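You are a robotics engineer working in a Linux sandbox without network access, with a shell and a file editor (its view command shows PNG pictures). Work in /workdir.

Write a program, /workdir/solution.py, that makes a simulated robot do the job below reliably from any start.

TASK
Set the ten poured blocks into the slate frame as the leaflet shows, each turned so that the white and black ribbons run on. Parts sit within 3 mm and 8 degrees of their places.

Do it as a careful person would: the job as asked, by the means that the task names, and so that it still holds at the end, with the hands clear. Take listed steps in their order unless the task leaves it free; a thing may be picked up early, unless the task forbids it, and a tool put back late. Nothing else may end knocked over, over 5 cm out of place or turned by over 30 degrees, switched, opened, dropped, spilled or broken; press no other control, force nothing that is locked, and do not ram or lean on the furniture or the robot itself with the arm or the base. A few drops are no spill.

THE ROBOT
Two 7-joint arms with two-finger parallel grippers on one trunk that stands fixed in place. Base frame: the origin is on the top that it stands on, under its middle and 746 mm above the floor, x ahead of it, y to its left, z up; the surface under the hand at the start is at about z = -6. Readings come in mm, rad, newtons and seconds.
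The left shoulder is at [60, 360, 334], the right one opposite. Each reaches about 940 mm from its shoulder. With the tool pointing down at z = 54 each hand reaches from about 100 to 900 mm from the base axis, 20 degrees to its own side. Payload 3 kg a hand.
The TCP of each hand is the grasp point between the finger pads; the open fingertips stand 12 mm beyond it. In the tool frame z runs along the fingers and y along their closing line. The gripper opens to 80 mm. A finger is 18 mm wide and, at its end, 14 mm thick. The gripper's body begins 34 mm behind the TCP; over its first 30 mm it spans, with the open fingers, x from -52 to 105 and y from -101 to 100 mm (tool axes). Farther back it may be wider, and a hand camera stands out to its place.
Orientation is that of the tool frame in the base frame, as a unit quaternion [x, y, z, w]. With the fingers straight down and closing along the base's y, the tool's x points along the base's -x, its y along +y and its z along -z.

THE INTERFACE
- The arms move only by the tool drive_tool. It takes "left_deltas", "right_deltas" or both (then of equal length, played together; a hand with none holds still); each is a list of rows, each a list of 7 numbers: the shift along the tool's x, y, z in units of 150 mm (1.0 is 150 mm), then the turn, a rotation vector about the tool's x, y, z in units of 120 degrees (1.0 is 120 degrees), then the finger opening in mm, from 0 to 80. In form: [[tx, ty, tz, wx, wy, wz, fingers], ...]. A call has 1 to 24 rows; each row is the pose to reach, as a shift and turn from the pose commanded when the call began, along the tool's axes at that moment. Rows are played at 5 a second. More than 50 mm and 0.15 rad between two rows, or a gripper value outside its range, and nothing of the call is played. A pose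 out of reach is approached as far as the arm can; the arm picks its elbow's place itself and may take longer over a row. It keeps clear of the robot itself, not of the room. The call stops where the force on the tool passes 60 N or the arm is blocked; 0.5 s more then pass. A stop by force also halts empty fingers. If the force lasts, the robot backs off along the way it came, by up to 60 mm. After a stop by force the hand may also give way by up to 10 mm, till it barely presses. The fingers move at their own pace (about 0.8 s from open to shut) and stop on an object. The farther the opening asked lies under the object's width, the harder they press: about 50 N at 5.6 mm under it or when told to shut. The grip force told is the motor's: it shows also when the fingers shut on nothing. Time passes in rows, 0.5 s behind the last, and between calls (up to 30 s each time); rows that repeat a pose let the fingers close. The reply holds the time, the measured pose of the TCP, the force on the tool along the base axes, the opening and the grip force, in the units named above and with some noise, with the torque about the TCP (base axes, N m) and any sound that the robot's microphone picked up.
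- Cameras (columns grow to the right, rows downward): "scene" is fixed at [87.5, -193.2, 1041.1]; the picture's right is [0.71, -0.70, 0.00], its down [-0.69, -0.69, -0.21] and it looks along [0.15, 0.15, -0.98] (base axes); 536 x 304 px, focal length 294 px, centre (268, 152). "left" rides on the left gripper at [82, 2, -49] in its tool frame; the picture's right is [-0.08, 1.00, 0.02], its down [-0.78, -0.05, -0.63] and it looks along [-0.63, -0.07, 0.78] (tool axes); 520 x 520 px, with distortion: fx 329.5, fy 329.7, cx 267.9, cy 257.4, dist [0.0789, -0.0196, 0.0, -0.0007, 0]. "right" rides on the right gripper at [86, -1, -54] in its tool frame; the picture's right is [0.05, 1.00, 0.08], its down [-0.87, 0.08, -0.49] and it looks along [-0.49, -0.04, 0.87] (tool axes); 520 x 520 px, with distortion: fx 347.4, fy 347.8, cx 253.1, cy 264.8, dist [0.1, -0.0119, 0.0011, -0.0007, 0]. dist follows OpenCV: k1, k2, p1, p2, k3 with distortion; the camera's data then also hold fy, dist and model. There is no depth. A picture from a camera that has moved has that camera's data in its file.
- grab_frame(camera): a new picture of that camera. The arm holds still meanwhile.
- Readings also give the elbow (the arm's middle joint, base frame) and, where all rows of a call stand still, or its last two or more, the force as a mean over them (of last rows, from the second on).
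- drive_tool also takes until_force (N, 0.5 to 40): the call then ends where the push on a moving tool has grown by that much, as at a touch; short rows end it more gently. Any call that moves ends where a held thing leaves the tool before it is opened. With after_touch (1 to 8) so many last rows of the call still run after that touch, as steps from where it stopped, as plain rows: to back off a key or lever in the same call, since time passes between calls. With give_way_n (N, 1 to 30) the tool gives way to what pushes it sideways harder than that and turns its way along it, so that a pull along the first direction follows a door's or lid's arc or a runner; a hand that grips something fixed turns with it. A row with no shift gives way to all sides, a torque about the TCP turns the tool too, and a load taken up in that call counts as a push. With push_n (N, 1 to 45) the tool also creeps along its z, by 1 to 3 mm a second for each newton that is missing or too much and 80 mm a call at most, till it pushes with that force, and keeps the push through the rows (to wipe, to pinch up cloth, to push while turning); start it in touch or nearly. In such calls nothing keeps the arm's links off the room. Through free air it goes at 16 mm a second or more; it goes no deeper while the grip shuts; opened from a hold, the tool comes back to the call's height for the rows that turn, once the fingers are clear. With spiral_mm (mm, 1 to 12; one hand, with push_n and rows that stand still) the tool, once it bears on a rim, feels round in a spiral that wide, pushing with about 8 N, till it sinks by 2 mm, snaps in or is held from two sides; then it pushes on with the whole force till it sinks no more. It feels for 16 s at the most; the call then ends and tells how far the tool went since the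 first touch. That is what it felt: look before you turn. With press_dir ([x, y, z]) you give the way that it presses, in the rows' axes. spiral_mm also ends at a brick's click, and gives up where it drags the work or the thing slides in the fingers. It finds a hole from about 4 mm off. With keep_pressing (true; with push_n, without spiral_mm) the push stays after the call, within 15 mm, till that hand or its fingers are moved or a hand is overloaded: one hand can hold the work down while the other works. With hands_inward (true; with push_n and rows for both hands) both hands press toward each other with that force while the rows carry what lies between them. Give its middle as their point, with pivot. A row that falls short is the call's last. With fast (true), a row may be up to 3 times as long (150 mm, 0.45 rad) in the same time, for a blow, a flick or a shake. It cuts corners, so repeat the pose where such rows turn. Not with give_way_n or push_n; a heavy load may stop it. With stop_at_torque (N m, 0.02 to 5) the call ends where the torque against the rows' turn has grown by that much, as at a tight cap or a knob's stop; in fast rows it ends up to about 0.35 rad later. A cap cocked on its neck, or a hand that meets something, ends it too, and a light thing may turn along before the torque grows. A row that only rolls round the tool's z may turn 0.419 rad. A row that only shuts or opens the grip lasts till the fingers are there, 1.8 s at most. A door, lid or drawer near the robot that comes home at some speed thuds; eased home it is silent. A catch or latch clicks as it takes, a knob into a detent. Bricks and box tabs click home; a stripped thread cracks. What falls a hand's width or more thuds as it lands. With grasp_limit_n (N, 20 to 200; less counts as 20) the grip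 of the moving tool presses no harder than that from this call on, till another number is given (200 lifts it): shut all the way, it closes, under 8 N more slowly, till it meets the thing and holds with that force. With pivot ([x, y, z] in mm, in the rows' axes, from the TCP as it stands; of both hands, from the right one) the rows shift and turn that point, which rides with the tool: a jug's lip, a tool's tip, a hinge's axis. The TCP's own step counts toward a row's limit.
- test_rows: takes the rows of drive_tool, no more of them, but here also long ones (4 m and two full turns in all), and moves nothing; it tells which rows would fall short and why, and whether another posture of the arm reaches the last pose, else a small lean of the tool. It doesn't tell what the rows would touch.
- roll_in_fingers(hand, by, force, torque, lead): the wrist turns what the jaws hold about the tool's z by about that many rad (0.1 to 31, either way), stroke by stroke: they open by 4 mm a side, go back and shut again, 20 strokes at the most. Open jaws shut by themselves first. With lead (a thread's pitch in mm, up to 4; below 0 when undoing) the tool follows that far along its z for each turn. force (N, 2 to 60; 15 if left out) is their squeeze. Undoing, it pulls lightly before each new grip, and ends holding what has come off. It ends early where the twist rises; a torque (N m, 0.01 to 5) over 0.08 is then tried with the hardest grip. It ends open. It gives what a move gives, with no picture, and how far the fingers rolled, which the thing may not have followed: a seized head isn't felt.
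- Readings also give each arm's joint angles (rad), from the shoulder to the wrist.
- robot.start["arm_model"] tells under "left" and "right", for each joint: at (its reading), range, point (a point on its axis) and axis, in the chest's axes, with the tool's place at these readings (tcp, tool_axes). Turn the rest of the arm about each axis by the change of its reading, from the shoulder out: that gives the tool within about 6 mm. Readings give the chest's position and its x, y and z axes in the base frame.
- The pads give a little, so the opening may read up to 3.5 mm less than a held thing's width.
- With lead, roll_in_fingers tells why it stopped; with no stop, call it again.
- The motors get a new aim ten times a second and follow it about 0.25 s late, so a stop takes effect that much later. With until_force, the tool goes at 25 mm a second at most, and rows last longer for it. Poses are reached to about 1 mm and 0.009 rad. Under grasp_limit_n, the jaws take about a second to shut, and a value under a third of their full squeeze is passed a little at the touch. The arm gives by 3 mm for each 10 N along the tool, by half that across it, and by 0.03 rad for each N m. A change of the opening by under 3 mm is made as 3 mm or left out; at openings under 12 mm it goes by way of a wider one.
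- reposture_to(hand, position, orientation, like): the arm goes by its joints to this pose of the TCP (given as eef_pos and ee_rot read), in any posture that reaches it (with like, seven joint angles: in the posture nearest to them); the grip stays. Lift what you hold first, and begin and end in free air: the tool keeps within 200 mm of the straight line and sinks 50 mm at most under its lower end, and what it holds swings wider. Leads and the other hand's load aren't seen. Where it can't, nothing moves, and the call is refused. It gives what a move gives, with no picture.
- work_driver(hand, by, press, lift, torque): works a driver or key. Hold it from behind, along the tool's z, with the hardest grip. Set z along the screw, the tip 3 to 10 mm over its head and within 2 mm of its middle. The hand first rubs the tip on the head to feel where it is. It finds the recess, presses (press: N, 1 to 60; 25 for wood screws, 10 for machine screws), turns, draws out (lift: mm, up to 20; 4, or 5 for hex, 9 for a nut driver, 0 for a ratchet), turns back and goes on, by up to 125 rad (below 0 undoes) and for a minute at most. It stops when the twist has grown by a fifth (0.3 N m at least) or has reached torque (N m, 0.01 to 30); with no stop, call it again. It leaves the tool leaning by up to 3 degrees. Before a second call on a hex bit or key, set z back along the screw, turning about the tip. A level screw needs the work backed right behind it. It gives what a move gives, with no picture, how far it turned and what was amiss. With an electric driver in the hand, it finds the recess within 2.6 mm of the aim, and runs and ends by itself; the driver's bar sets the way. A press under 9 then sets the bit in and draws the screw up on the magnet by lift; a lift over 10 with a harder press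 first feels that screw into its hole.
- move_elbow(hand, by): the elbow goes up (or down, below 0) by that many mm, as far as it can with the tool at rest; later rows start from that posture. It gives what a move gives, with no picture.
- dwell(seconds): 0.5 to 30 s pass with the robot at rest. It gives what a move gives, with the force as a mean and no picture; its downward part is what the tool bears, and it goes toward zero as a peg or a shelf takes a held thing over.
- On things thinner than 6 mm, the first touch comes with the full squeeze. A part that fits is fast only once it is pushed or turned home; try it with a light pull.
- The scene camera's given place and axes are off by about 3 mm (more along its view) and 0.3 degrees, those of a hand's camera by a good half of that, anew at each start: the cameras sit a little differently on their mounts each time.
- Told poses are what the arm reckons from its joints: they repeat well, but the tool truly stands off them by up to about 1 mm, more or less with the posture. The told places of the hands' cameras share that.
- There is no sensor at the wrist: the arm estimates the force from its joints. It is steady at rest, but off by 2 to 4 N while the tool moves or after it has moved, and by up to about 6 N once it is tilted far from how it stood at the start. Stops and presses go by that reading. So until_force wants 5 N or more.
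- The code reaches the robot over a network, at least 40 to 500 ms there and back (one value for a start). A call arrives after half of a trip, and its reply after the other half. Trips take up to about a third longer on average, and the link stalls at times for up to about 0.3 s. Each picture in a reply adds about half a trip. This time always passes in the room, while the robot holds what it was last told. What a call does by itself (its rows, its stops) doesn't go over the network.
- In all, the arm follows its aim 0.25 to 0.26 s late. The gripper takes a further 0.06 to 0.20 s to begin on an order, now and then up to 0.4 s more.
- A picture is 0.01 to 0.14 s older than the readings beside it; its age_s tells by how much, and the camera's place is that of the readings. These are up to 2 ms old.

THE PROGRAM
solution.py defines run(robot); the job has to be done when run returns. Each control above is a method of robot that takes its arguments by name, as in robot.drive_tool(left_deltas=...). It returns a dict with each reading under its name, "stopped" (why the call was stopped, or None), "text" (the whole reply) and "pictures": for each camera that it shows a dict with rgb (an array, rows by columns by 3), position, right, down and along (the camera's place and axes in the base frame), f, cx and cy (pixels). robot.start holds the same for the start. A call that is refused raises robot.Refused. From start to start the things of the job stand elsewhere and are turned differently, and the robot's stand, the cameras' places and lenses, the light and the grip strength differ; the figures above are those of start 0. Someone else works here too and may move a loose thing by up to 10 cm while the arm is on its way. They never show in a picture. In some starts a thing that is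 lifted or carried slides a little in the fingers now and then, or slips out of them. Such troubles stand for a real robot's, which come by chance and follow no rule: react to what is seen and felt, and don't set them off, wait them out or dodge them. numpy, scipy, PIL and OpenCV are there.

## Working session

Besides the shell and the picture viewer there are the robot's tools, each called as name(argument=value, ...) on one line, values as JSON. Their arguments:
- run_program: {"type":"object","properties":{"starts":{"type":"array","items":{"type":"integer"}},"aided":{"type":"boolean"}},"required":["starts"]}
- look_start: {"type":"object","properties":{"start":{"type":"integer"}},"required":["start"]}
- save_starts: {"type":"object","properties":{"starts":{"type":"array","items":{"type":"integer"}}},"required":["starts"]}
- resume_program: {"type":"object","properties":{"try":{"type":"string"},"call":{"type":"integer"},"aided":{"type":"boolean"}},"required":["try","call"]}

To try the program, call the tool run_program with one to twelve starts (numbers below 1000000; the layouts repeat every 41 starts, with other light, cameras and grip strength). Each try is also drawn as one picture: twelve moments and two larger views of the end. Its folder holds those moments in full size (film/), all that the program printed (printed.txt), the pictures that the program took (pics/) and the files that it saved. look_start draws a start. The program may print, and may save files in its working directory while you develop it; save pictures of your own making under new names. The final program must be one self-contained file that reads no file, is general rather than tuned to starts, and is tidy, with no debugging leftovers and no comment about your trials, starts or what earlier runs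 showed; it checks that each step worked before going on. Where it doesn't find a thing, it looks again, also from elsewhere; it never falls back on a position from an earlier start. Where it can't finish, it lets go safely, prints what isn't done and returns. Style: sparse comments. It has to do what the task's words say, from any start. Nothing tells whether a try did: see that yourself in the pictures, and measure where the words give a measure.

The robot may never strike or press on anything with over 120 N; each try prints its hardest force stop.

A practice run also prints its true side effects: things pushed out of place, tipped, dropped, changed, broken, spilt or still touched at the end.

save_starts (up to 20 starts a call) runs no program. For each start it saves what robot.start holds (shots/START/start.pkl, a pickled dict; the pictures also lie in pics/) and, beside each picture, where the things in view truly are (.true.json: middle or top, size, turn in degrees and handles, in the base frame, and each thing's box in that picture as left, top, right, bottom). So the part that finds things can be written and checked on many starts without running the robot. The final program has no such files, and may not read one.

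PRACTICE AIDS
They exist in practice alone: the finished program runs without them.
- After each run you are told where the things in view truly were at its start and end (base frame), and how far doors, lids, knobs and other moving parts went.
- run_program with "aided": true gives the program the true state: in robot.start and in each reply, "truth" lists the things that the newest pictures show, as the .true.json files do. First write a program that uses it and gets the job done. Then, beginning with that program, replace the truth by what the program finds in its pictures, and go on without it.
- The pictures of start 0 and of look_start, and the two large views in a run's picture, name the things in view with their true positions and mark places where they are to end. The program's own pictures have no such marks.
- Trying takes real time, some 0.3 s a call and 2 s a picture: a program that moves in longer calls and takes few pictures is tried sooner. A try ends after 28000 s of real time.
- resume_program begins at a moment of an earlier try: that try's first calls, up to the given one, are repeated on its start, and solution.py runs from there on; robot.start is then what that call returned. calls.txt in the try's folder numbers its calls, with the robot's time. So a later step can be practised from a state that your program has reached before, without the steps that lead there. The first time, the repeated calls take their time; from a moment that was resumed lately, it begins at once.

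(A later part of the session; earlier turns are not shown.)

```bash
cd /workdir && cat src/a_head.py src/c1_core.py
```

```text
"""Sets the ten poured blocks into the slate frame as the leaflet shows.

Lengths are in mm and angles in rad, in the base frame. A tool pose is [x, y, z, yaw, lean];
a positive lean raises the camera's side of the hand. A block's place is
[x, y, z, yaw, cant, roll], with z at its lowest point; cant and roll are 0 when it lies face up.
"""
from collections import Counter
from contextlib import suppress
from copy import copy
from functools import partial
from itertools import chain, islice, product

import cv2
import numpy as np
from scipy.optimize import least_squares
from scipy.spatial.transform import Rotation

HANDS = ("left", "right")

# Proportions of the set, in block widths. The frame's x runs along it, its y away from the brass plate.
LOW, TALL = 0.391, 0.719
RIM, FLOOR = 0.406, 0.234
SLAB = np.array([3.109, 1.5])
POCKET, PITCH = 0.523, 1.172
POCKETS = np.array([[PITCH * (column - 2), y] for column in range(5) for y in (0.734, -0.438)])
BRASS, BRASS_AT, BRASS_TOP = np.array([0.76, 0.129]), np.array([0, -1.241]), 0.431

# A block has the number of its pocket. The leaflet's steps: the low blocks chequerwise, then the tall ones.
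STEPS = ((8, 7, 4, 3, 0), (9, 6, 5, 2, 1))
HEIGHTS = np.array([LOW if k in STEPS[0] else TALL for k in range(10)])
COLOURS = ("purple", "blue", "green", "yellow", "red")
NAMES = [f"{'low' if k in STEPS[0] else 'tall'} {COLOURS[k // 2]} block" for k in range(10)]

# Proportions of the leaflet, in its widths.
LEAFLET_DEPTH, LEAFLET_SLOPE, LEAFLET_HEIGHT = 0.468, np.pi / 3, 0.632
PANEL_AT, PANEL_UNIT = np.array([0.24, 0.1675]), 0.0706  # its view from above, and a block's width there

TIP = 12.0  # from the TCP to the fingertips


def other(hand):
    return HANDS[hand == "left"]


def wrap(angle):
    return (angle + np.pi) % (2 * np.pi) - np.pi


def turn(yaw):
    c, s = np.cos(yaw), np.sin(yaw)
    return np.array([[c, -s, 0], [s, c, 0], [0, 0, 1]])


def tool_axes(pose):
    """The tool's axes as columns, for one pose or an array of them."""
    cy, sy, cl, sl = np.cos(pose[..., 3]), np.sin(pose[..., 3]), np.cos(pose[..., 4]), np.sin(pose[..., 4])
    entries = [-cy * cl, -sy, -cy * sl, -sy * cl, cy, -sy * sl, sl, 0 * sl, -cl]
    return np.stack(entries, -1).reshape(*pose.shape[:-1], 3, 3)


def pose_of(position, axes):
    return np.r_[position, np.arctan2(-axes[0, 1], axes[1, 1]), np.arctan2(axes[2, 0], -axes[2, 2])]


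def block_axes(place):
    return Rotation.from_euler("ZXY", place[3:]).as_matrix() if is_tumbled(place) else turn(place[3])


def is_tumbled(place):
    return bool(place[4] or place[5])


def readings(axes):
    """The yaws, cants and rolls that describe a tumbled block as rolled about a fairly level side; most level first."""
    found = []
    for quarters in range(4):
        x, y, z = (axes @ turn(quarters * np.pi / 2)).T
        roll = wrap(np.arctan2(-x[2], z[2]) - np.pi / 2) + np.pi / 2
        if -0.12 < roll < np.pi + 0.12:
            found.append([np.arctan2(-y[0], y[1]), np.arcsin(np.clip(y[2], -1, 1)), roll])
    found.sort(key=lambda angles: abs(angles[1]))
    return found[:1] + [angles for angles in found[1:] if abs(angles[1]) < 0.4]


def apart(place, other_place):
    return np.linalg.norm(place[:2] - other_place[:2])


def is_near(place, other_place, distance, angle=None):
    return apart(place, other_place) < distance and (angle is None or abs(wrap(place[3] - other_place[3])) < angle)


def raised(pose, by):
    return np.r_[pose[:2], pose[2] + by, pose[3:]]


def outside(excess):
    """Signed distance to a solid, from how far a point lies beyond each of its bounds."""
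    return np.linalg.norm(np.maximum(excess, 0), axis=-1) + np.minimum(excess.max(-1), 0)


def box_distance(points, centre, half, yaw=0.0):
    return outside(np.abs((points - centre) @ turn(yaw)) - half)


class Scene:
    """What is known of the things on the table."""

    def __init__(self):
        self.table = -5.0     # the table's height, a guess until the frame is measured
        self.unit = 46.0      # a block's width, likewise
        self.frame = None     # x, y, yaw
        self.leaflet = None   # x, y of the middle of its front foot, yaw, width
        self.blocks = {}      # number: place
        self.lost = {}        # number: last known place
        self.seated = set()

    def move_frame(self, frame):
        self.frame = frame
        self.blocks.update({k: self.seat(k) for k in self.seated})

    def seat(self, k):
        x, y, yaw = self.frame
        offset = turn(yaw) @ [*POCKETS[k], FLOOR] * self.unit
        return np.r_[offset + [x, y, self.table], yaw, 0, 0]

    def is_in_seat(self, k, place):
        seat = self.seat(k)
        return is_near(place, seat, 3, 0.1) and abs(place[2] - seat[2]) < 3 and not is_tumbled(place)

    def missing(self):
        return [k for k in range(10) if k not in self.blocks]

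    def forget(self, k):
        self.seated.discard(k)
        if k in self.blocks:
            self.lost[k] = self.blocks.pop(k)

    def half_size(self, k):
        return np.array([1, 1, HEIGHTS[k]]) * self.unit / 2

    def block_box(self, k, place=None):
        place, half = self.blocks[k] if place is None else place, self.half_size(k)
        if is_tumbled(place):
            half = np.abs(turn(-place[3]) @ block_axes(place)) @ half
        return place[:3] + [0, 0, half[2]], half, place[3]

    def place_of(self, k, centre, axes):
        angles = [np.arctan2(-axes[0, 1], axes[1, 1]), 0, 0]
        if axes[2, 2] < np.cos(0.12):
            angles = min(readings(axes), key=lambda reading: abs(wrap(reading[0] - angles[0])))
        place = np.r_[centre, angles]
        return raised(place, -self.block_box(k, place)[1][2])

    def lies_plainly(self, k):
        return self.blocks[k][2] < self.table + 5 and not is_tumbled(self.blocks[k])

    def frame_box(self):
        half = np.append(SLAB, RIM / 2) * self.unit
        return np.append(self.frame[:2], self.table + half[2]), half, self.frame[2]

    def boxes(self, without=None):
        boxes = [self.block_box(k) for k in self.blocks if k != without]
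        return boxes + ([self.frame_box()] if self.frame is not None else [])

    def leaflet_distance(self, points):
        """Distance to the leaflet and to the wall, which may stand right behind it."""
        x, y, yaw, width = self.leaflet
        side, back, up = np.moveaxis((points - [x, y, self.table]) @ turn(yaw), -1, 0)
        face = np.maximum(up * np.cos(LEAFLET_SLOPE) - back * np.sin(LEAFLET_SLOPE), up - LEAFLET_HEIGHT * width)
        wedge = outside(np.stack([np.abs(side) - width / 2, np.maximum(face, -back)], -1))
        return np.minimum(wedge, LEAFLET_DEPTH * width - back)


# ---------------------------------------------------------------- pictures and edges

# A finger as a chain of convex parts in the tool's axes, with y counted outward from its pad.
FINGER_LEVELS = [list(product((-wide, wide), (inner, outer), [z])) for z, wide, inner, outer
                 in ((13, 11, -2, 16), (-11, 12, -2, 22), (-26, 14, 10, 36), (-40, 16, 10, 44))]
FINGER_PARTS = np.array([lower + upper for lower, upper in zip(FINGER_LEVELS, FINGER_LEVELS[1:])], float)


def corners(half):
    return np.array([[-1, -1], [1, -1], [1, 1], [-1, 1]]) * half


def ring(centre, half, z):
    """The four sides of a level rectangle."""
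    points = np.column_stack([centre + corners(half), np.full(4, z)])
    return np.stack([points, np.roll(points, -1, 0)], 1)


def pieces(edges, length):
    """Cuts edges into pieces of about that length, leaving out their very ends."""
    cut = []
    for start, end in edges:
        size = np.linalg.norm(end - start)
        marks = np.linspace(0.03, size - 0.03, max(1, round(size / length)) + 1)
        points = start + marks[:, None] * (end - start) / size
        cut.extend(zip(points[:-1], points[1:]))
    return np.array(cut)


def halves(edges):
    middles = edges.mean(1)
    return np.concatenate([np.stack([edges[:, 0], middles], 1), np.stack([middles, edges[:, 1]], 1)])


def behind_box(points, eye, centre, half, axes):
    """Which points a box hides from the eye."""
    start = (eye - centre) @ axes
    bounds = (np.stack([-half, half]) - start) / ((points - eye) @ axes + 1e-9)[..., None, :]
    enter, leave = bounds.min(-2).max(-1), bounds.max(-2).min(-1)
    return (enter < leave) & (enter < 1) & (leave > 0)


def remap(image, pixels, border=cv2.BORDER_REPLICATE):
    count = pixels.size // 2
    table = np.resize(pixels.astype(np.float32), (count // 500 + 1, 500, 2))
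    values = cv2.remap(image, table, None, cv2.INTER_LINEAR, borderMode=border)
    return values.reshape(-1, *image.shape[2:])[:count].reshape(pixels.shape[:-1] + image.shape[2:])


class View:
    """A picture of a hand's camera. Its mount holds the shift and turn that correct the camera's told place."""

    def __init__(self, picture, hand, state, mount):
        self.hand, self.mount = hand, mount
        self.rgb = picture["rgb"].astype(np.float32)
        self.soft = cv2.GaussianBlur(self.rgb, None, 1.3)
        self.log = cv2.GaussianBlur(np.log(self.rgb + 15), None, 0.7)
        self.eye = np.array(picture["position"], float)
        self.axes = np.array([picture[name] for name in ("right", "down", "along")], float)
        self.focal = np.array([picture["f"], picture.get("fy", picture["f"])])
        self.middle = np.array([picture["cx"], picture["cy"]])
        self.distortion = picture.get("dist", np.zeros(5))
        self.tcp = np.array(state[hand + "_eef_pos"])
        self.tool = Rotation.from_quat(state[hand + "_ee_rot"]).as_matrix()
        self.free = np.ones(self.rgb.shape[:2], np.uint8)
        for side, part in product((-1, 1), FINGER_PARTS):
            outline = (part + [0, state[hand + "_opening"] / 2, 0]) * [1, side, 1]
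            self.mask(outline @ self.tool.T + self.tcp)

    def mask(self, solid):
        cv2.fillConvexPoly(self.free, cv2.convexHull(np.int32(self.project(solid))), 0)

    def unmasked(self):
        view = copy(self)
        view.free = np.ones_like(self.free)
        return view

    def project(self, points, mount=None):
        mount = self.mount if mount is None else mount
        local = (points - self.eye) @ self.axes.T
        local = local + np.cross(mount[3:], local) + mount[:3]
        x, y = np.moveaxis(np.clip(local[..., :2] / np.maximum(local[..., 2:], 1e-3), -1.6, 1.6), -1, 0)
        k1, k2, p1, p2, k3 = self.distortion
        square = np.minimum(x * x + y * y, 2)
        radial = 1 + square * (k1 + square * (k2 + square * k3))
        bent = [x * radial + 2 * p1 * x * y + p2 * (square + 2 * x * x),
                y * radial + 2 * p2 * x * y + p1 * (square + 2 * y * y)]
        return np.stack(bent, -1) * self.focal + self.middle

    def shows(self, pixels):
        return remap(self.free, pixels, cv2.BORDER_CONSTANT) > 0

    def steepness(self, points):
        sight = self.eye - points
        return sight[..., 2] / np.linalg.norm(sight, axis=-1)

    def flatten(self, origin, across, down, columns, rows):
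        """The picture on a grid in a plane, and where it is valid."""
        grid = origin + np.arange(columns)[:, None] * across + np.arange(rows)[:, None, None] * down
        pixels = self.project(grid)
        valid = self.shows(pixels)
        steps = np.linalg.norm(np.diff(pixels, axis=1), axis=-1)[valid[:, 1:]]
        blur = 0.4 * np.median(steps) if steps.size else 0
        return remap(cv2.GaussianBlur(self.rgb, None, blur) if blur > 0.5 else self.rgb, pixels), valid

    def edge_peaks(self, ends, reach):
        """Offsets and weights of the straight colour steps that run alongside each piece."""
        along = ends[:, 1] - ends[:, 0]
        normals = along[:, ::-1] * [1, -1] / np.linalg.norm(along, axis=1)[:, None]
        offsets = np.arange(-reach - 2, reach + 3)
        points = ends[:, :1] + np.linspace(0, 1, 9)[:, None] * along[:, None]
        pixels = points[:, :, None] + offsets[:, None] * normals[:, None, None]
        colours = remap(self.log, pixels)
        slopes = (colours[:, :, 2:] - colours[:, :, :-2]) / 2
        strength = np.linalg.norm(slopes.mean(1), axis=-1)
        scatter = np.linalg.norm(slopes.std(1), axis=-1)
        before, here, after = strength[:, :-2], strength[:, 1:-1], strength[:, 2:]
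        peak = (here > before) & (here >= after) & self.shows(pixels).all(1)[:, 2:-2]
        shift = np.clip((after - before) / (2 * (2 * here - before - after) + 1e-9), -0.5, 0.5)
        weights = peak * here ** 2 / (here ** 2 + 2 * scatter[:, 1:-1] ** 2 + 0.015 ** 2)
        return normals, offsets[2:-2] + shift, weights


def fit_edges(views, outline, guess, spread, tries=0, reach=5):
    """Fits a model to the edges in the views.

    outline(parameters) gives the ends of the model's visible pieces in each view. With tries, so many
    parameter sets within the spread round the guess are rated first. Returns the parameters and the
    share of the pieces that lie on an edge.
    """
    best = np.zeros(len(guess))
    for reach, tries, widths in ((reach, tries, (2.5, 1.8, 1.2, 1.0)), (4, 0, (1.2, 1.0, 0.8, 0.8))):
        ends = outline(guess + best * spread)
        found = [view.edge_peaks(part, reach) for view, part in zip(views, ends) if len(part)]
        if not found:
            return guess, 0.0
        normals, offsets, weights = (np.concatenate(part) for part in zip(*found))
        strongest = np.argsort(-weights, 1)[:, :max(3, reach // 2)]
        offsets, weights = np.take_along_axis(offsets, strongest, 1), np.take_along_axis(weights, strongest, 1)
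        middles = np.concatenate(ends).mean(1)
        moved = [np.concatenate(outline(guess + (best + step) * spread)).mean(1) for step in 0.01 * np.eye(len(guess))]
        slopes = ((np.array(moved) - middles) * normals).sum(-1) / 0.01
        offsets = offsets + (best @ slopes)[:, None]

        def votes(trials, width):
            misses = offsets - (trials @ slopes)[..., None]
            return misses, weights * np.exp(-0.5 * (misses / width) ** 2)

        trials = best[None]
        if tries:
            trials = np.random.default_rng(0).normal(0, np.linspace(0, 1.2, tries)[:, None] ** 0.5, (tries, len(guess)))
            batches = np.array_split(trials, tries // 200 + 1)
            scores = np.concatenate([votes(batch, 2.5)[1].max(-1).sum(-1) for batch in batches])
            trials = trials[np.argsort(0.2 * (trials ** 2).sum(1) - scores)[:40]]
        for width in widths:
            misses, vote = votes(trials, width)
            chosen = vote.argmax(-1)[..., None]
            miss, vote = np.take_along_axis(misses, chosen, -1)[..., 0], np.take_along_axis(vote, chosen, -1)[..., 0]
            weighted = slopes * vote[:, None] / 0.7 ** 2
            pull = weighted @ miss[..., None] - trials[..., None]
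            trials = trials + np.linalg.solve(weighted @ slopes.T + np.eye(len(guess)), pull)[..., 0]
        support = votes(trials, 1.0)[1].max(-1)
        winner = np.argmax(support.sum(1) - 0.2 * (trials ** 2).sum(1))
        best = trials[winner]
    return guess + best * spread, support[winner].mean()
```

```bash
cd /workdir && sed -n 1,360p src/d_job.py
```

```text
# ---------------------------------------------------------------- the job

PARKED = [-0.48, 0, 2.02, 0, 2.04, 0.07]  # all joints but the first
FIRST_LOOKS = (((330, 260, 500, -0.25, 0.3), (300, -110, 500, 0.25, 0.3)),
               ((330, 360, 500, 0.45, 0.3), (330, -200, 500, -0.3, 0.3)),
               ((400, 260, 480, -0.8, 0.1), (400, -150, 480, 0.7, 0.1)))
SEATING_LEANS = (0, 0.15, -0.15, 0.3, -0.3)
LEANS = np.linspace(-0.45, 0.95, 8)
STEEP_LEANS = (0.3, 0.55)  # with these a camera looks about straight down
THREE_SIDES = ((0, STEEP_LEANS), (1.4, (0, 0.2)), (-1.4, (0, 0.2)))
NUDGES = 0.8 * np.array([[0, 0], [0, 0], [1, 1], [-1, -1], [1, -1], [-1, 1]])  # for a block that meets the rim
LONGEST_SLIDE = 42.0
MOST_SETBACKS, MOST_SWEEPS = 20, 4
SEARCH_TARGETS = ((150, -170), (150, 170), (300, 0), (600, 400), (400, -300), (300, 520), (550, 0), (220, -480))


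class Setback(Exception):
    """A step did not work out; the scene has to be looked at again."""


class Transfer:
    """A plan to fetch a block and carry it to a place."""

    def __init__(self, cost, hand, grip, opening, slanted, fetch, carry, source, place):
        self.cost, self.hand, self.grip, self.opening, self.slanted = cost, hand, grip, opening, slanted
        self.fetch, self.carry, self.source, self.place = fetch, carry, source, place


class Mover:
    """Drives the arms. One arm works at a time while the other is parked."""

    def __init__(self, robot, scene):
        self.robot, self.state, self.scene = robot, robot.start, scene
        self.arms = {hand: Arm(hand, robot.start) for hand in HANDS}
        self.planner = Planner(scene, self.arms)
        self.opening = dict.fromkeys(HANDS, 80.0)

    def joints(self, hand):
        return np.array(self.state[hand + "_joint angles"])

    def rotation(self, hand):
        return Rotation.from_quat(self.state[hand + "_ee_rot"])

    def pose(self, hand):
        return pose_of(self.state[hand + "_eef_pos"], self.rotation(hand).as_matrix())

    def grips_block(self, hand):
        return abs(self.state[hand + "_opening"] + 1 - self.scene.unit) < 3.5 and self.state[hand + "_finger_force"] > 5

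    def rows(self, hand, poses):
        back = self.rotation(hand).inv()
        shifts = back.apply(poses[:, :3] - self.pose(hand)[:3]) / 150
        turns = (back * Rotation.from_matrix(tool_axes(poses))).as_rotvec()
        for i in range(1, len(turns)):
            if np.linalg.norm(turns[i] - turns[i - 1]) > np.pi:  # past a half turn, go on the same way round
                turns[i] *= 1 - 2 * np.pi / np.linalg.norm(turns[i])
        turns /= np.radians(120)
        return {hand + "_deltas": np.column_stack([shifts, turns, np.full(len(poses), self.opening[hand])]).tolist()}

    def between(self, hand, waypoints, pace):
        """Poses from here through the waypoints, pace times a full row apart."""
        last, poses = self.pose(hand), []
        last[3] = waypoints[0][3] - wrap(waypoints[0][3] - last[3])
        for pose in waypoints:
            count = max(1, int(np.ceil(row_count(last, pose) / pace)))
            poses.extend(np.linspace(last, pose, count + 1)[1:])
            last = pose
        return np.array(poses)

    def is_at(self, hand, pose, tolerance=4):
        miss = self.pose(hand) - pose
        return np.linalg.norm(miss[:3]) < tolerance and abs(wrap(miss[3:])).max() < tolerance / 160

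    def drive(self, hand, waypoints, pace=1.0, **options):
        """Returns whether the last waypoint was reached without a stop."""
        poses = self.between(hand, waypoints, pace)
        for chunk in np.array_split(poses, np.ceil(len(poses) / 22)):
            self.state = self.robot.drive_tool(**self.rows(hand, chunk), **options)
            if not self.state["stopped"] and not self.is_at(hand, chunk[-1]):
                self.state = self.robot.dwell(seconds=0.5)
                if not self.is_at(hand, chunk[-1]) and self.is_at(hand, chunk[-1], 20):
                    rest = self.between(hand, chunk[-1:], 0.1)
                    self.state = self.robot.drive_tool(**self.rows(hand, rest), **options)
            if self.state["stopped"] or not self.is_at(hand, chunk[-1]):
                return False
        return True

    def move(self, hand, waypoints, pace=1.0):
        if not self.drive(hand, waypoints, pace):
            raise Setback(f"the {hand} hand fell short: {self.state['stopped'] or 'out of reach'}")

    def set_fingers(self, hand, opening):
        self.opening[hand] = float(opening)
        for _ in range(2):  # a stop halts the fingers too
            self.state = self.robot.drive_tool(**{hand + "_deltas": [[0.0] * 6 + [self.opening[hand]]] * 2})
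            if not self.state["stopped"]:
                break

    def allowed(self, hand, waypoints):
        poses = self.between(hand, waypoints, 8)
        return len(poses) <= 24 and "short" not in self.robot.test_rows(**self.rows(hand, poses))["text"]

    def find_route(self, hand, goals, loaded=False):
        """The best route to any of the goals (hover, last) that the robot agrees to."""
        trips = [(self.joints(hand), self.pose(hand), *goal) for goal in goals]
        for detours in (3, 40 // len(goals) + 8):
            found = self.planner.routes(hand, trips, self.joints(other(hand)), loaded, detours)
            for route in cheapest(route for routes in found for route in routes[:6])[:10]:
                if self.allowed(hand, route.waypoints):
                    return route
        return None

    def go(self, hand, goals):
        """Goes to the handiest of the poses; returns whether any could be reached."""
        route = self.find_route(hand, [(goal, goal) for goal in goals])
        if route:
            self.move(hand, route.waypoints[:-1])
        return route is not None

    def swing(self, hand, goal):
        """Goes to a posture by the joints, if that way is clear; returns whether it got there."""
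        start = self.joints(hand)
        if not self.planner.swing_is_clear(hand, start, goal, self.joints(other(hand))):
            return False
        steps = np.linspace(start, goal, int(np.abs(goal - start).max() / 1.6) + 2)[1:]
        for joints, position, axes in zip(steps, *self.arms[hand].forward(steps)[:2]):
            try:
                self.state = self.robot.reposture_to(hand=hand, position=position.tolist(), like=joints.tolist(),
                                                     orientation=Rotation.from_matrix(axes).as_quat().tolist())
            except self.robot.Refused:
                return False
            if self.state["stopped"]:
                raise Setback(f"the {hand} arm was stopped: {self.state['stopped']}")
        return True

    def park(self, hand):
        arm = self.arms[hand]
        postures = [np.r_[outward * np.sign(arm.base[1]), PARKED] for outward in (0.35, 0, -0.4, -0.8, -1.1)]
        postures = [joints for joints in postures if self.planner.is_roomy(hand, joints)]
        if any(np.abs(self.joints(hand) - joints).max() < 0.25 for joints in postures[:1]):
            return
        for _ in range(3):
            for joints in postures:
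                if self.swing(hand, joints):
                    return
                position = arm.forward(joints[None])[0][0]
                if self.go(hand, [np.r_[position, joints[0], 0.45]]):
                    self.swing(hand, joints)
                    return
            here = self.pose(hand)
            self.go(hand, [np.r_[arm.base + 450 * turn(bearing)[:2, 0], here[2] + 50, yaw, 0.2]
                           for bearing in arm.bearing(here) + np.array([-0.5, 0, 0.5]) for yaw in (here[3], bearing)])
        raise Setback(f"the {hand} arm finds no way to park")

    def park_both(self):
        for hand in HANDS:
            self.park(hand)


class Job:
    def __init__(self, robot):
        self.scene = Scene()
        self.mover = Mover(robot, self.scene)
        self.planner = self.mover.planner
        self.eyes = Eyes(robot, self.scene)
        self.load = None
        self.vain_sweeps = 0
        self.slid = 0.0            # how far the frame has been drawn
        self.on_table = []         # points known to lie on the table's top
        self.attempt = None        # block, hand and side of the grip in work
        self.failures = Counter()  # by attempt
        self.reaches = Counter()   # by attempt and purpose, since a block was last lifted

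    # ---- looking

    def look(self, hand):
        return self.eyes.take(hand, self.mover.state)

    def look_at(self, hand, target, distance, yaws, leans):
        """A list with one picture of the target, or with none if the hand can't get there."""
        poses = np.array([[0, 0, 0, yaw, lean] for yaw in yaws for lean in leans], float)
        poses[:, :3] = target - tool_axes(poses) @ self.eyes.focus(hand, distance)
        self.mover.park(other(hand))
        self.mover.opening[hand] = 80.0
        return [self.look(hand)] if self.mover.go(hand, poses) else []

    def hands_by_reach(self, point):
        return sorted(HANDS, key=lambda hand: abs(np.linalg.norm(point[:2] - self.mover.arms[hand].base) - 480))

    def look_down(self, point, distance, side=0.0, leans=STEEP_LEANS):
        target = np.append(point[:2], self.scene.table + 20)
        for spins, hand in product(((0, -0.4, 0.4), (-1.2, 1.2, -2.2, 2.2)), self.hands_by_reach(target)):
            yaws = self.mover.arms[hand].bearing(target) + side + np.array(spins)
            if views := self.look_at(hand, target, distance, yaws, leans):
                return views
        return []

    def overview(self):
        self.mover.park_both()
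        return [self.look(hand) for hand in HANDS]

    def find_leaflet(self):
        mover, views = self.mover, []
        for hand in HANDS:
            mover.move(hand, [raised(mover.pose(hand), max(0, 430 - mover.pose(hand)[2]))])
        for left, right in FIRST_LOOKS:
            stations = {"left": np.array(left), "right": np.array(right)}
            for hand in sorted(HANDS, key=lambda hand: abs(mover.pose(hand)[1] - stations[hand][1])):
                mover.go(hand, [stations[hand]])
            views += [self.look(hand) for hand in HANDS]
            if self.eyes.find_leaflet(views):
                return views
        raise Setback("the leaflet was not found")

    def read_leaflet(self):
        scene = self.scene
        panel, yaw = on_leaflet(np.zeros((1, 2)), scene.leaflet, scene.table)[0], scene.leaflet[2] + np.pi / 2
        for (distance, side), hand in product(((230, 0), (280, 0.3), (280, -0.3)), self.hands_by_reach(panel)):
            for view in self.look_at(hand, panel, distance, yaw + side + np.array([0, -0.15, 0.15]), (-0.3, -0.1)):
                if self.eyes.read_leaflet(view):
                    return
        scene.leaflet = None
        raise Setback("the leaflet could not be read")

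    def find_frame(self, views):
        targets = iter(SEARCH_TARGETS)
        while not self.eyes.find_frame(views):
            target = next(targets, None)
            if target is None:
                raise Setback("the frame was not found")
            views += self.look_down(np.array(target), 480)

    def calibrate(self, views):
        """Looks at the frame from several sides, for its size and place and for the cameras' true mounts."""
        centre = self.scene.frame_box()[0]
        for hand in HANDS:
            for yaws, leans in (((-1.5, -1.2), (0.3, 0.1)), ((0, -0.3, 0.3), (0.6, 0.75)), ((1.5, 1.2), (0.3, 0.1)),
                                ((0.3, 0, 0.6), (-0.15, 0))):
                views += self.look_at(hand, centre, 260, self.mover.arms[hand].bearing(centre) + np.array(yaws), leans)
        if not self.eyes.calibrate(views):
            raise Setback("the frame could not be measured")

    def hints_in(self, views):
        """Notes the blocks that show, and tells where doubtful faces or bare wood may be missing ones."""
        eyes = self.eyes
        faces = eyes.find_blocks(views)[1]
        return faces + eyes.faces_on_frame(views) + eyes.lumps(views) if views and self.scene.missing() else []

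    def search_at(self, spot):
        """Looks for a missing block at a spot, from up to three sides. Returns new hints."""
        known, views = len(self.scene.blocks), []
        for side in THREE_SIDES:
            views += self.look_down(spot, 250, *side)
            hints = self.hints_in(views)
            near = [hint for hint in hints if is_near(hint, spot, 60)]
            if len(self.scene.blocks) > known or len(views) > 1 and not near:
                return hints
            spot = near[0] if near else spot
        if near:
            self.eyes.find_stray(views, spot)
        return hints

    def find_blocks(self, views=()):
        """While a block is missing, looks closer at hints, those near lost blocks first, then all over the table."""
        scene, visited, sweep = self.scene, [], list(SEARCH_TARGETS)
        hints = self.hints_in(views)
        while scene.missing() and sweep and self.vain_sweeps < MOST_SWEEPS:
            former = [place for k, place in scene.lost.items() if k not in scene.blocks]
            likely = [hint for hint in hints if any(is_near(hint, place, 150) for place in former)]
            spots = [spot for spot in likely + former + hints if not any(is_near(spot, seen, 40) for seen in visited)]
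            if spots and len(visited) < 4 + (len(SEARCH_TARGETS) - len(sweep)) // 2:
                visited.append(spots[0])
                hints += self.search_at(spots[0])
            else:
                hints = self.hints_in(self.look_down(np.array(sweep.pop(0)), 430)) + hints
        self.vain_sweeps += bool(scene.missing())

    def get_bearings(self):
        scene = self.scene
        views = self.find_leaflet() if scene.leaflet is None else []
        views += self.overview()
        self.find_frame(views)
        self.calibrate(views)
        self.read_leaflet()
        self.find_blocks(views)
        x, y, yaw, width = scene.leaflet
        recognised = [place[:2] for k, place in scene.blocks.items() if self.eyes.certainty[k]]
        leaflet_ends = [[x, y] + side * width * turn(yaw)[:2, 0] for side in (-0.5, 0.5)]
        self.on_table = [[0, 0], scene.frame[:2], *recognised, *leaflet_ends]

    # ---- planning

    def openings(self, k, grip, place):
        """The widest finger opening and the kind of approach that leave room round a block."""
        pose = raised(grip.pose(self.scene, k, place), 1)
        for spare in (24, 14, 9) if abs(place[4]) > 0.15 else (14, 9, 5):
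            opening = self.scene.unit + spare
            if self.planner.hand_gap(pose, opening, k) < 1.5:
                continue
            for slanted in ((False, True) if abs(grip.lean) > 0.25 else (False,)):
                way = np.linspace(pose, grip.hover(self.scene, k, place, slanted), 5)[1:]
                if all(self.planner.hand_gap(step, opening, k) > 1.5 for step in way):
                    return opening, slanted
        return None

    def can_let_go(self, k, grip, place):
        pose = raised(grip.pose(self.scene, k, place), 2 if place[2] > self.scene.table else -3)
        return self.planner.hand_gap(pose, self.scene.unit + 6, k) > 0

    def transfers(self, k, source, grips, places, detours):
        """Ways to take block k from the source to one of the places, cheapest first."""
        scene, mover, options = self.scene, self.mover, []
        usable = [(grip, *room) for grip in grips if (room := self.openings(k, grip, source))]
        for hand in HANDS:
            start, idle = (mover.joints(hand), mover.pose(hand)), mover.joints(other(hand))
            trips = [(*start, grip.hover(scene, k, source, slanted), grip.pose(scene, k, source))
                     for grip, _, slanted in usable]
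            fetches = self.planner.routes(hand, trips, idle, False, detours)
            picks = [(routes[0], *use) for routes, use in zip(fetches, usable) if routes]
            picks = sorted(picks, key=lambda pick: pick[0].cost)[:max(2, 16 // len(places))]
            pairs = [(pick, place) for pick in picks for place in places if self.can_let_go(k, pick[1], place)]
            trips = [(fetch.joints, fetch.waypoints[2], grip.hover(scene, k, place, False), grip.pose(scene, k, place))
                     for (fetch, grip, _, _), place in pairs]
            carries = self.planner.routes(hand, trips, idle, True, detours)
            for routes, ((fetch, grip, opening, slanted), place) in zip(carries, pairs):
                if routes:
                    awkward = 60 * abs(grip.lean) + abs(grip.shift) + 2 * (scene.unit + 14 - opening)
                    cost = fetch.cost + routes[0].cost + awkward + 30 * self.failures[k, hand, grip.side]
                    options.append(Transfer(cost, hand, grip, opening, slanted, fetch, routes[0], source, place))
        return cheapest(options)

    def seating_grips(self, k, leans=SEATING_LEANS):
        scene, seat = self.scene, self.scene.seat(k)
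        taken = any(is_near(seat, place, scene.unit) for j, place in scene.blocks.items() if j != k)
        if taken or self.planner.way_out(seat, 0).any():
            return []
        grips = [Grip(side, lean, 0, False) for side in range(4) for lean in leans]
        return [grip for grip in grips if self.can_let_go(k, grip, seat)]

    def direct(self, k, source):
        options = []
        for leans, detours in (((0,), 3), (SEATING_LEANS, 10)):
            options += self.transfers(k, source, self.seating_grips(k, leans), [self.scene.seat(k)], detours)
            if any(option.cost < 80 for option in options):
                break
        return cheapest(options)

    def free_spots(self, k):
        """Clear places amid the things on the table, best first."""
        scene = self.scene
        hull = cv2.convexHull(np.float32(self.on_table))
        grid = np.array([[x, y, scene.table + 5] for x in range(100, 800, 20) for y in range(-500, 640, 20)
                         if cv2.pointPolygonTest(hull, (x, y), True) > 15])
        room = np.min([box_distance(grid, *box) for box in scene.boxes(k)] + [scene.leaflet_distance(grid) - 50], 0)
        reach = np.array([np.linalg.norm(grid[:, :2] - arm.base, axis=1) for arm in self.mover.arms.values()])
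        awkward = (np.maximum(310 - reach, 0) + np.maximum(reach - 720, 0)).sum(0) + np.maximum(230 - grid[:, 0], 0)
        way = sum(np.linalg.norm(grid[:, :2] - end[:2], axis=1) for end in (scene.blocks[k], scene.seat(k)))
        cost = awkward + 0.1 * way + 3 * np.maximum(80 - room, 0)
```

```bash
cd /workdir && sed -n 360,702p src/d_job.py; cat dev/t36.py
```

```text
        cost = awkward + 0.1 * way + 3 * np.maximum(80 - room, 0)
        spots = []
        for i in np.argsort(cost):
            if room[i] > 0.75 * scene.unit + 15 and all(np.linalg.norm(grid[i, :2] - spot) > 100 for spot in spots):
                spots.append(grid[i, :2])
        return spots[:6]

    def places_at(self, spot, roll):
        return [np.r_[spot, self.scene.table, self.scene.frame[2] + i * np.pi / 2, 0, roll] for i in range(4)]

    def relays(self, k):
        """Ways to set block k down on a free spot, from which it can then go to its pocket if that is free."""
        scene, source = self.scene, self.scene.blocks[k]
        grips = [Grip(side, lean, shift, deep) for side in range(4) for deep in {True, source[2] < scene.table + 5}
                 for lean in (0, 0.25, -0.2, 0.5, -0.35, 0.7, -0.45, 0.85) for shift in (0, -7, 7, -14, 14)]
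        for spot in self.free_spots(k):
            for option in self.transfers(k, source, grips, self.places_at(spot, 0), 8)[:6]:
                if not self.seating_grips(k) or self.direct(k, option.place):
                    yield option

    def rightings(self, k):
        """Ways to take a tumbled block to a free spot, rolled toward lying face up if it can be."""
        scene, source = self.scene, self.scene.blocks[k]
        _, half, deep = scene.half_size(k)
        points = [np.array([-x * half, 0, z * (deep - 3)]) for x in (0, 0.4, 0.86) for z in (-1, -0.5, 0, 0.5, 1)]
        for rolling, spot, angles in product((True, False), self.free_spots(k)[:3], readings(block_axes(source))):
            place, roll = np.r_[source[:3], angles], angles[2]
            end = max(0 if roll < 1.85 else np.pi / 2, roll - (LEANS[-1] - LEANS[0])) if rolling else roll
            grips = [Tipping(side, lean, point, roll) for side, lean, point in product((0, 2), LEANS, points)
                     if LEANS[0] - 0.01 < lean + (1 - side) * (end - roll) < LEANS[-1] + 0.01]
            grips = [grip for grip in grips
                     if block_axes(place) @ grip.point @ tool_axes(grip.pose(scene, k, place))[:, 2] < 3]
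            yield from self.transfers(k, place, grips, self.places_at(spot, end), 8)[:2]

    def ways_aside(self, k):
        return self.rightings(k) if is_tumbled(self.scene.blocks[k]) else self.relays(k)

    def in_the_way(self, k):
        """The neighbours without which block k could be taken."""
        blocks = self.scene.blocks
        for j in [j for j in blocks if j != k and is_near(blocks[j], blocks[k], 1.6 * self.scene.unit)]:
            place = blocks.pop(j)
            frees = next(self.ways_aside(k), None)
            blocks[j] = place
            if frees:
                yield j

    def agreed(self, options):
        """The first option whose whole way the robot agrees to."""
        for option in islice(options, 12):
            fetch, carry = option.fetch.waypoints, option.carry.waypoints
            if self.mover.allowed(option.hand, [*fetch, fetch[2], *carry]):
                return option
        return None

    # ---- handling

    def pick(self, k, option):
        """Returns False, with empty hands, if the block lies so differently that it needs a new plan."""
        scene, mover, hand, grip = self.scene, self.mover, option.hand, option.grip
        scene.blocks[k] = option.source
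        mover.opening[hand] = option.opening
        mover.move(hand, option.fetch.waypoints[:-1])
        if not self.eyes.locate_block(self.look(hand), k):
            self.failures[self.attempt] += 1
            scene.forget(k)
            return False
        source = scene.blocks[k]
        pose, hover = grip.pose(scene, k, source), grip.hover(scene, k, source, option.slanted)
        cramped = self.planner.hand_gap(raised(pose, 1), option.opening, k) < 0.7
        if cramped or not is_near(source, option.source, 10, 0.15):
            return False
        mover.move(hand, [hover, pose + (hover - pose) * 18 / (hover[2] - pose[2])], 0.6)
        if mover.drive(hand, [pose], 0.09, until_force=9):
            mover.set_fingers(hand, 0)
        if not mover.grips_block(hand):
            mover.set_fingers(hand, min(80, max(option.opening, mover.state[hand + "_opening"] + 4)))
            mover.drive(hand, [hover], 0.5)
            raise Setback(f"the {NAMES[k]} was not caught")
        self.load = Load(scene, hand, k, grip, mover.pose(hand))
        scene.seated.discard(k)
        out = self.planner.way_out(source, 4)
        mover.move(hand, [raised(pose, 3), raised(pose, 5) + out, hover + out], 0.5)
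        return True

    def carry(self, place):
        scene, mover, load = self.scene, self.mover, self.load
        goal = load.grip.hover(scene, load.k, place, False), load.grip.pose(scene, load.k, place)
        route = mover.find_route(load.hand, [goal], loaded=True)
        if route is None:
            raise Setback(f"there is no way to carry the {NAMES[load.k]}")
        mover.move(load.hand, route.waypoints[:-1])

    def look_at_load(self):
        view = self.look(self.load.hand)
        if not self.mover.grips_block(self.load.hand) or not self.eyes.locate_load(view, self.load):
            raise Setback(f"the {NAMES[self.load.k]} is not in the fingers as it should be")
        return view

    def let_go(self, place):
        """Frees the load and returns a picture from above it. A block that comes along is taken down again."""
        mover, load, self.load = self.mover, self.load, None
        hand, down = load.hand, mover.pose(load.hand)
        self.scene.blocks[load.k] = place
        for spare in (7, 14, 20):
            mover.set_fingers(hand, self.scene.unit + spare)
            mover.move(hand, [raised(down, 55)], 0.6)
            view = self.look(hand)
            if not self.eyes.clings(view, load):
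                return view
            mover.set_fingers(hand, 0)
            if not mover.grips_block(hand):
                return view
            mover.drive(hand, [down], 0.06, until_force=6)
        self.load = load
        raise Setback(f"the {NAMES[load.k]} clings to a finger")

    def lower(self, place):
        """Lowers the load till it rests, and lets it go."""
        mover, hand = self.mover, self.load.hand
        pose = self.load.pose(self.scene, place)
        mover.move(hand, [np.r_[pose[:2], mover.pose(hand)[2], pose[3:]]], 0.6)
        mover.drive(hand, [raised(pose, -1)], 0.09, until_force=6)
        self.let_go(place)

    def set_down(self, place):
        """Puts the load on the table. Unless it is sure to lie as planned, it then counts as lost."""
        load = self.load
        self.carry(place)
        located = self.eyes.locate_load(self.look(load.hand), load)
        if not self.mover.grips_block(load.hand):
            raise Setback(f"the {NAMES[load.k]} has left the fingers")
        self.lower(place)
        if not located or is_tumbled(load.source):
            self.scene.forget(load.k)

    def aim(self, in_doubt):
        """The tool's pose that seats the load, from the load and the frame as they show side by side."""
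        mover, load = self.mover, self.load
        views = [self.look_at_load()]
        if in_doubt or not (self.eyes.shows_frame_well(views[0]) and self.eyes.track_frame(views)):
            low = mover.pose(load.hand)
            mover.drive(load.hand, [raised(low, 60)], 0.6)
            views.append(self.look_at_load())
            if not self.eyes.track_frame(views, in_doubt):
                raise Setback("the frame is not where it was")
            mover.move(load.hand, [low], 0.6)
        return load.pose(self.scene, self.scene.seat(load.k))

    def press_home(self, hand, seated):
        """Pushes on gently for as long as the block sinks; returns how far it stays above its seat."""
        scene, mover = self.scene, self.mover
        beside = RIM if HEIGHTS[self.load.k] == LOW else FLOOR + LOW
        goal = raised(seated, max(-1.5, scene.table + beside * scene.unit + TIP_GAP + tip_depth(seated[4]) - seated[2]))
        if goal[2] - seated[2] > (RIM - FLOOR) * scene.unit / 2:
            raise Setback(f"the {NAMES[self.load.k]} is held too deep to go in")
        for _ in range(3):
            before = mover.pose(hand)[2]
            mover.drive(hand, [goal], 0.045, until_force=6)
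            if mover.pose(hand)[2] - max(goal[2], seated[2]) < 1.5 or before - mover.pose(hand)[2] < 0.7:
                break
        return mover.pose(hand)[2] - seated[2]

    def slide_frame(self, hand):
        """Draws the frame out by the held block where an arm's foot bars some of its pockets."""
        scene, mover, planner = self.scene, self.mover, self.planner
        shift = max((planner.way_out(scene.seat(k), 24) for k in range(10)), key=np.linalg.norm)
        length = min(np.linalg.norm(shift), LONGEST_SLIDE - self.slid)
        if length < 6:
            return
        start = mover.pose(hand)
        shift *= length / np.linalg.norm(shift)
        slab = Eyes.lay(FOOT_EDGES[:, 0], self.eyes.known_frame()) + shift[:3]
        if scene.leaflet_distance(slab).min() > ROOM_GAP and mover.allowed(hand, [start + shift]) \
                and planner.room_gap(place_balls(HAND_BALLS, start + shift), HAND_BALLS[:, 3]) > ROOM_GAP:
            mover.drive(hand, [start + shift], 0.09, until_force=25)
            moved = (mover.pose(hand) - start)[:2]
            self.slid += np.linalg.norm(moved)
            scene.move_frame(scene.frame + np.append(moved, 0))

    def insert(self, place):
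        scene, mover, hand, k = self.scene, self.mover, self.load.hand, self.load.k
        self.carry(place)
        depth, height = (RIM - FLOOR) * scene.unit, mover.pose(hand)[2]
        for misses, nudge in enumerate(NUDGES):
            seated = self.aim(misses > 0)
            seated[:2] += turn(seated[3])[:2, :2] @ nudge
            over = np.r_[seated[:2], height, seated[3:]]
            mover.move(hand, [over, raised(seated, depth + 7)], 0.5)
            for gap in (4.5, 3):
                mover.move(hand, [raised(seated, depth + gap)], 0.5)
            if self.press_home(hand, seated) < depth / 2 and mover.grips_block(hand):
                self.slide_frame(hand)
                return self.confirm(k, self.let_go(scene.seat(k)))
            mover.move(hand, [over], 0.5)
        raise Setback(f"the {NAMES[k]} does not go in")

    def confirm(self, k, *close_views):
        """Counts a block as seated once it is seen so. From farther off, its edges alone are no proof."""
        scene, eyes = self.scene, self.eyes
        scene.seated.discard(k)
        farther = (view for side in THREE_SIDES for view in self.look_down(scene.seat(k), 190, *side))
        for view in chain(close_views, farther):
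            scene.blocks[k] = scene.seat(k)
            if eyes.locate_block(view, k) if view in close_views else k in eyes.find_blocks([view], True)[0]:
                eyes.track_frame([view])
                if scene.is_in_seat(k, scene.blocks[k]):
                    scene.seated.add(k)
                    scene.blocks[k] = scene.seat(k)
                    return
        scene.forget(k)
        raise Setback(f"the {NAMES[k]} does not sit right")

    def transfer(self, k, options, put):
        """Tries the first agreed option that hasn't twice been in vain; returns whether there was one."""
        option = self.agreed(option for option in options if self.reaches[(k, option.hand, option.grip.side), put] < 2)
        if option:
            self.attempt = k, option.hand, option.grip.side
            self.reaches[self.attempt, put] += 1
            if self.pick(k, option):
                self.reaches.clear()
                put(option.place)
            self.attempt = None
        return option is not None

    def advance(self, waiting):
        """Does one transfer for one of the waiting blocks."""
        scene = self.scene
        self.find_blocks()
        self.mover.park_both()
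        known = sorted((k for k in waiting if k in scene.blocks), key=scene.lies_plainly)
        for k in known:
            if scene.is_in_seat(k, scene.blocks[k]):
                return self.confirm(k)
            if not self.seating_grips(k):
                continue
            if not is_tumbled(scene.blocks[k]) and self.transfer(k, self.direct(k, scene.blocks[k]), self.insert):
                return
            if any(self.transfer(j, self.ways_aside(j), self.set_down) for j in chain([k], self.in_the_way(k))):
                return
        strays = [j for j in scene.blocks if j not in scene.seated and not scene.lies_plainly(j)]
        if any(self.transfer(j, self.ways_aside(j), self.set_down) for j in strays):
            return
        for k in known:
            if is_near(scene.blocks[k], scene.seat(k), 4, 0.1) and not is_tumbled(scene.blocks[k]):
                return self.confirm(k)
        for k in known + strays:
            scene.forget(k)
        self.reaches.clear()
        raise Setback("no block that is due can be found and reached")

    def inspect(self, first_looks=()):
        """Looks over the frame; seated blocks that no view shows in their pockets count as loose again."""
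        scene, unseen = self.scene, set(self.scene.seated)
        for views in chain(first_looks, (self.look_down(scene.frame, 270, side) for side in (0, 1.4, -1.4))):
            if views and not self.eyes.track_frame(views):
                self.find_frame(views + self.overview())
            seen, _ = self.eyes.find_blocks(views, True)
            unseen -= {k for k, place in seen.items() if scene.is_in_seat(k, place)}
            if not unseen:
                break
        for k in unseen:
            with suppress(Setback):
                self.confirm(k)
        self.mover.park_both()

    def put_back(self):
        """Sets the load down on a free spot, else where it came from, else on whatever is below."""
        scene, mover, load = self.scene, self.mover, self.load
        here = mover.pose(load.hand)
        mover.drive(load.hand, [raised(here, max(0, scene.table + 80 - here[2]))], 0.5)
        places = [place for spot in self.free_spots(load.k)[:2] for place in self.places_at(spot, load.source[5])]
        for place in [*places, load.source] if load.source[2] < scene.table + 5 else places:
            with suppress(Setback):
                return self.set_down(place)
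            if not self.load or not mover.grips_block(load.hand):
                return
        here = mover.pose(load.hand)
        below = (here[:3] + tool_axes(here) @ load.centre)[:2]
        tops = [centre[2] + half[2] for centre, half, yaw in scene.boxes(load.k)
                if box_distance(np.append(below, centre[2]), centre, half, yaw) < 0.7 * scene.unit]
        yaw = here[3] - load.grip.side * np.pi / 2
        self.lower(np.r_[below, max(tops, default=scene.table), yaw, 0, load.source[5]])
        scene.forget(load.k)

    def free_hands(self):
        """Puts back what is held and lifts the hands."""
        scene, mover, load = self.scene, self.mover, self.load
        if load:
            mover.set_fingers(load.hand, 0)
            if mover.grips_block(load.hand):
                self.put_back()
            if self.load:
                self.load = None
                scene.forget(load.k)
                scene.lost[load.k] = np.r_[mover.pose(load.hand)[:4], 0, 0]
        for hand in HANDS:
            if mover.pose(hand)[2] < scene.table + 70:
                mover.drive(hand, [raised(mover.pose(hand), 55)], 0.6)

    def recover(self):
        self.failures[self.attempt] += 1
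        self.free_hands()
        if self.on_table:
            views = self.overview()
            self.inspect([views])
            self.find_blocks(views)

    def waiting(self):
        """The blocks of the leaflet's first unfinished step."""
        return next((left for step in STEPS if (left := [k for k in step if k not in self.scene.seated])), [])

    def work(self):
        if not self.on_table:
            self.get_bearings()
        for _ in range(30):
            if self.waiting():
                self.advance(self.waiting())
            if not self.waiting():
                self.inspect()
            if not self.waiting():
                return
        raise Setback("the work does not get on")

    def run(self):
        for setbacks in range(MOST_SETBACKS):
            try:
                if setbacks:
                    self.recover()
                self.work()
                print("All ten blocks sit in the frame as the leaflet shows.")
                return
            except Exception as trouble:  # whatever went wrong, the hands must not be left holding a block
                print(f"{type(trouble).__name__}: {trouble}")
        with suppress(Setback, self.mover.robot.Refused):
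            self.free_hands()
            self.mover.park_both()
        loose = [NAMES[k] for k in range(10) if k not in self.scene.seated]
        print("Not done:", "setting the " + ", ".join(loose) if loose else "the last check of the picture")


def run(robot):
    Job(robot).run()
import sys,glob,pickle; sys.path.insert(0,'/workdir/dev')
from util import load
exec(''.join(open('/workdir/src/'+f).read() for f in ('a_head.py','b_motion.py','c1_core.py','c2_eyes.py','d_job.py')))
np.set_printoptions(suppress=True,precision=2,linewidth=200)
class R: pass
r=R(); r.start=load(17); J=Job(r); S=J.scene; m=J.mover; P=J.planner
v=pickle.load(open(sorted(glob.glob('/workdir/runs/032_start17/v*.pkl'))[-1],'rb')); vars(S).update(v['scene']); print(S.leaflet)
def put(h,q):
    t,a,_,_=m.arms[h].forward(np.array(q)[None]); m.state[h+'_joint angles']=q; m.state[h+'_eef_pos']=t[0]; m.state[h+'_ee_rot']=Rotation.from_matrix(a[0]).as_quat()
put('left',[0.326,-0.48,0.016,2.019,0.007,2.04,0.061]); q0=[-0.175,0.562,1.175,2.532,-1.007,0.623,-2.3]; q1=[-1.422,0.723,2.431,2.693,-0.7,1.204,-0.967]
h='right'; arm=m.arms[h]
if __name__=='__main__':
  put(h,q1); hit=m.pose(h); print('hit',hit,P.gaps(h,np.array([q1]),m.joints('left'),False))
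  c,rad=arm.balls(np.array([q1]),HAND_BALLS); print((S.leaflet_distance(c)-rad)[0,:11])
  put(h,q0); print(m.pose(h))
  for o in (0.35,0,-.4,-.8,-1.1):
    q=np.r_[-o,PARKED]
    if not P.is_roomy(h,q): continue
    goal=np.r_[arm.forward(q[None])[0][0],q[0],.45]; print(o,'swing',P.swing_is_clear(h,np.array(q0),q,m.joints('left')),goal)
    for det in (3,48):
        rs=P.routes(h,[(np.array(q0),m.pose(h),goal,goal)],m.joints('left'),False,det)[0]
        for rt in rs[:1]:
            poses=m.between(h,rt.waypoints[:-1],1); hist,_=arm.follow(np.array([q0]),poses[None]); room,rob=P.gaps(h,hist[0],m.joints('left'),False)
            print(det,rt.cost,len(poses)); print(np.column_stack([poses,hist[0],room,rob])[::2])
```

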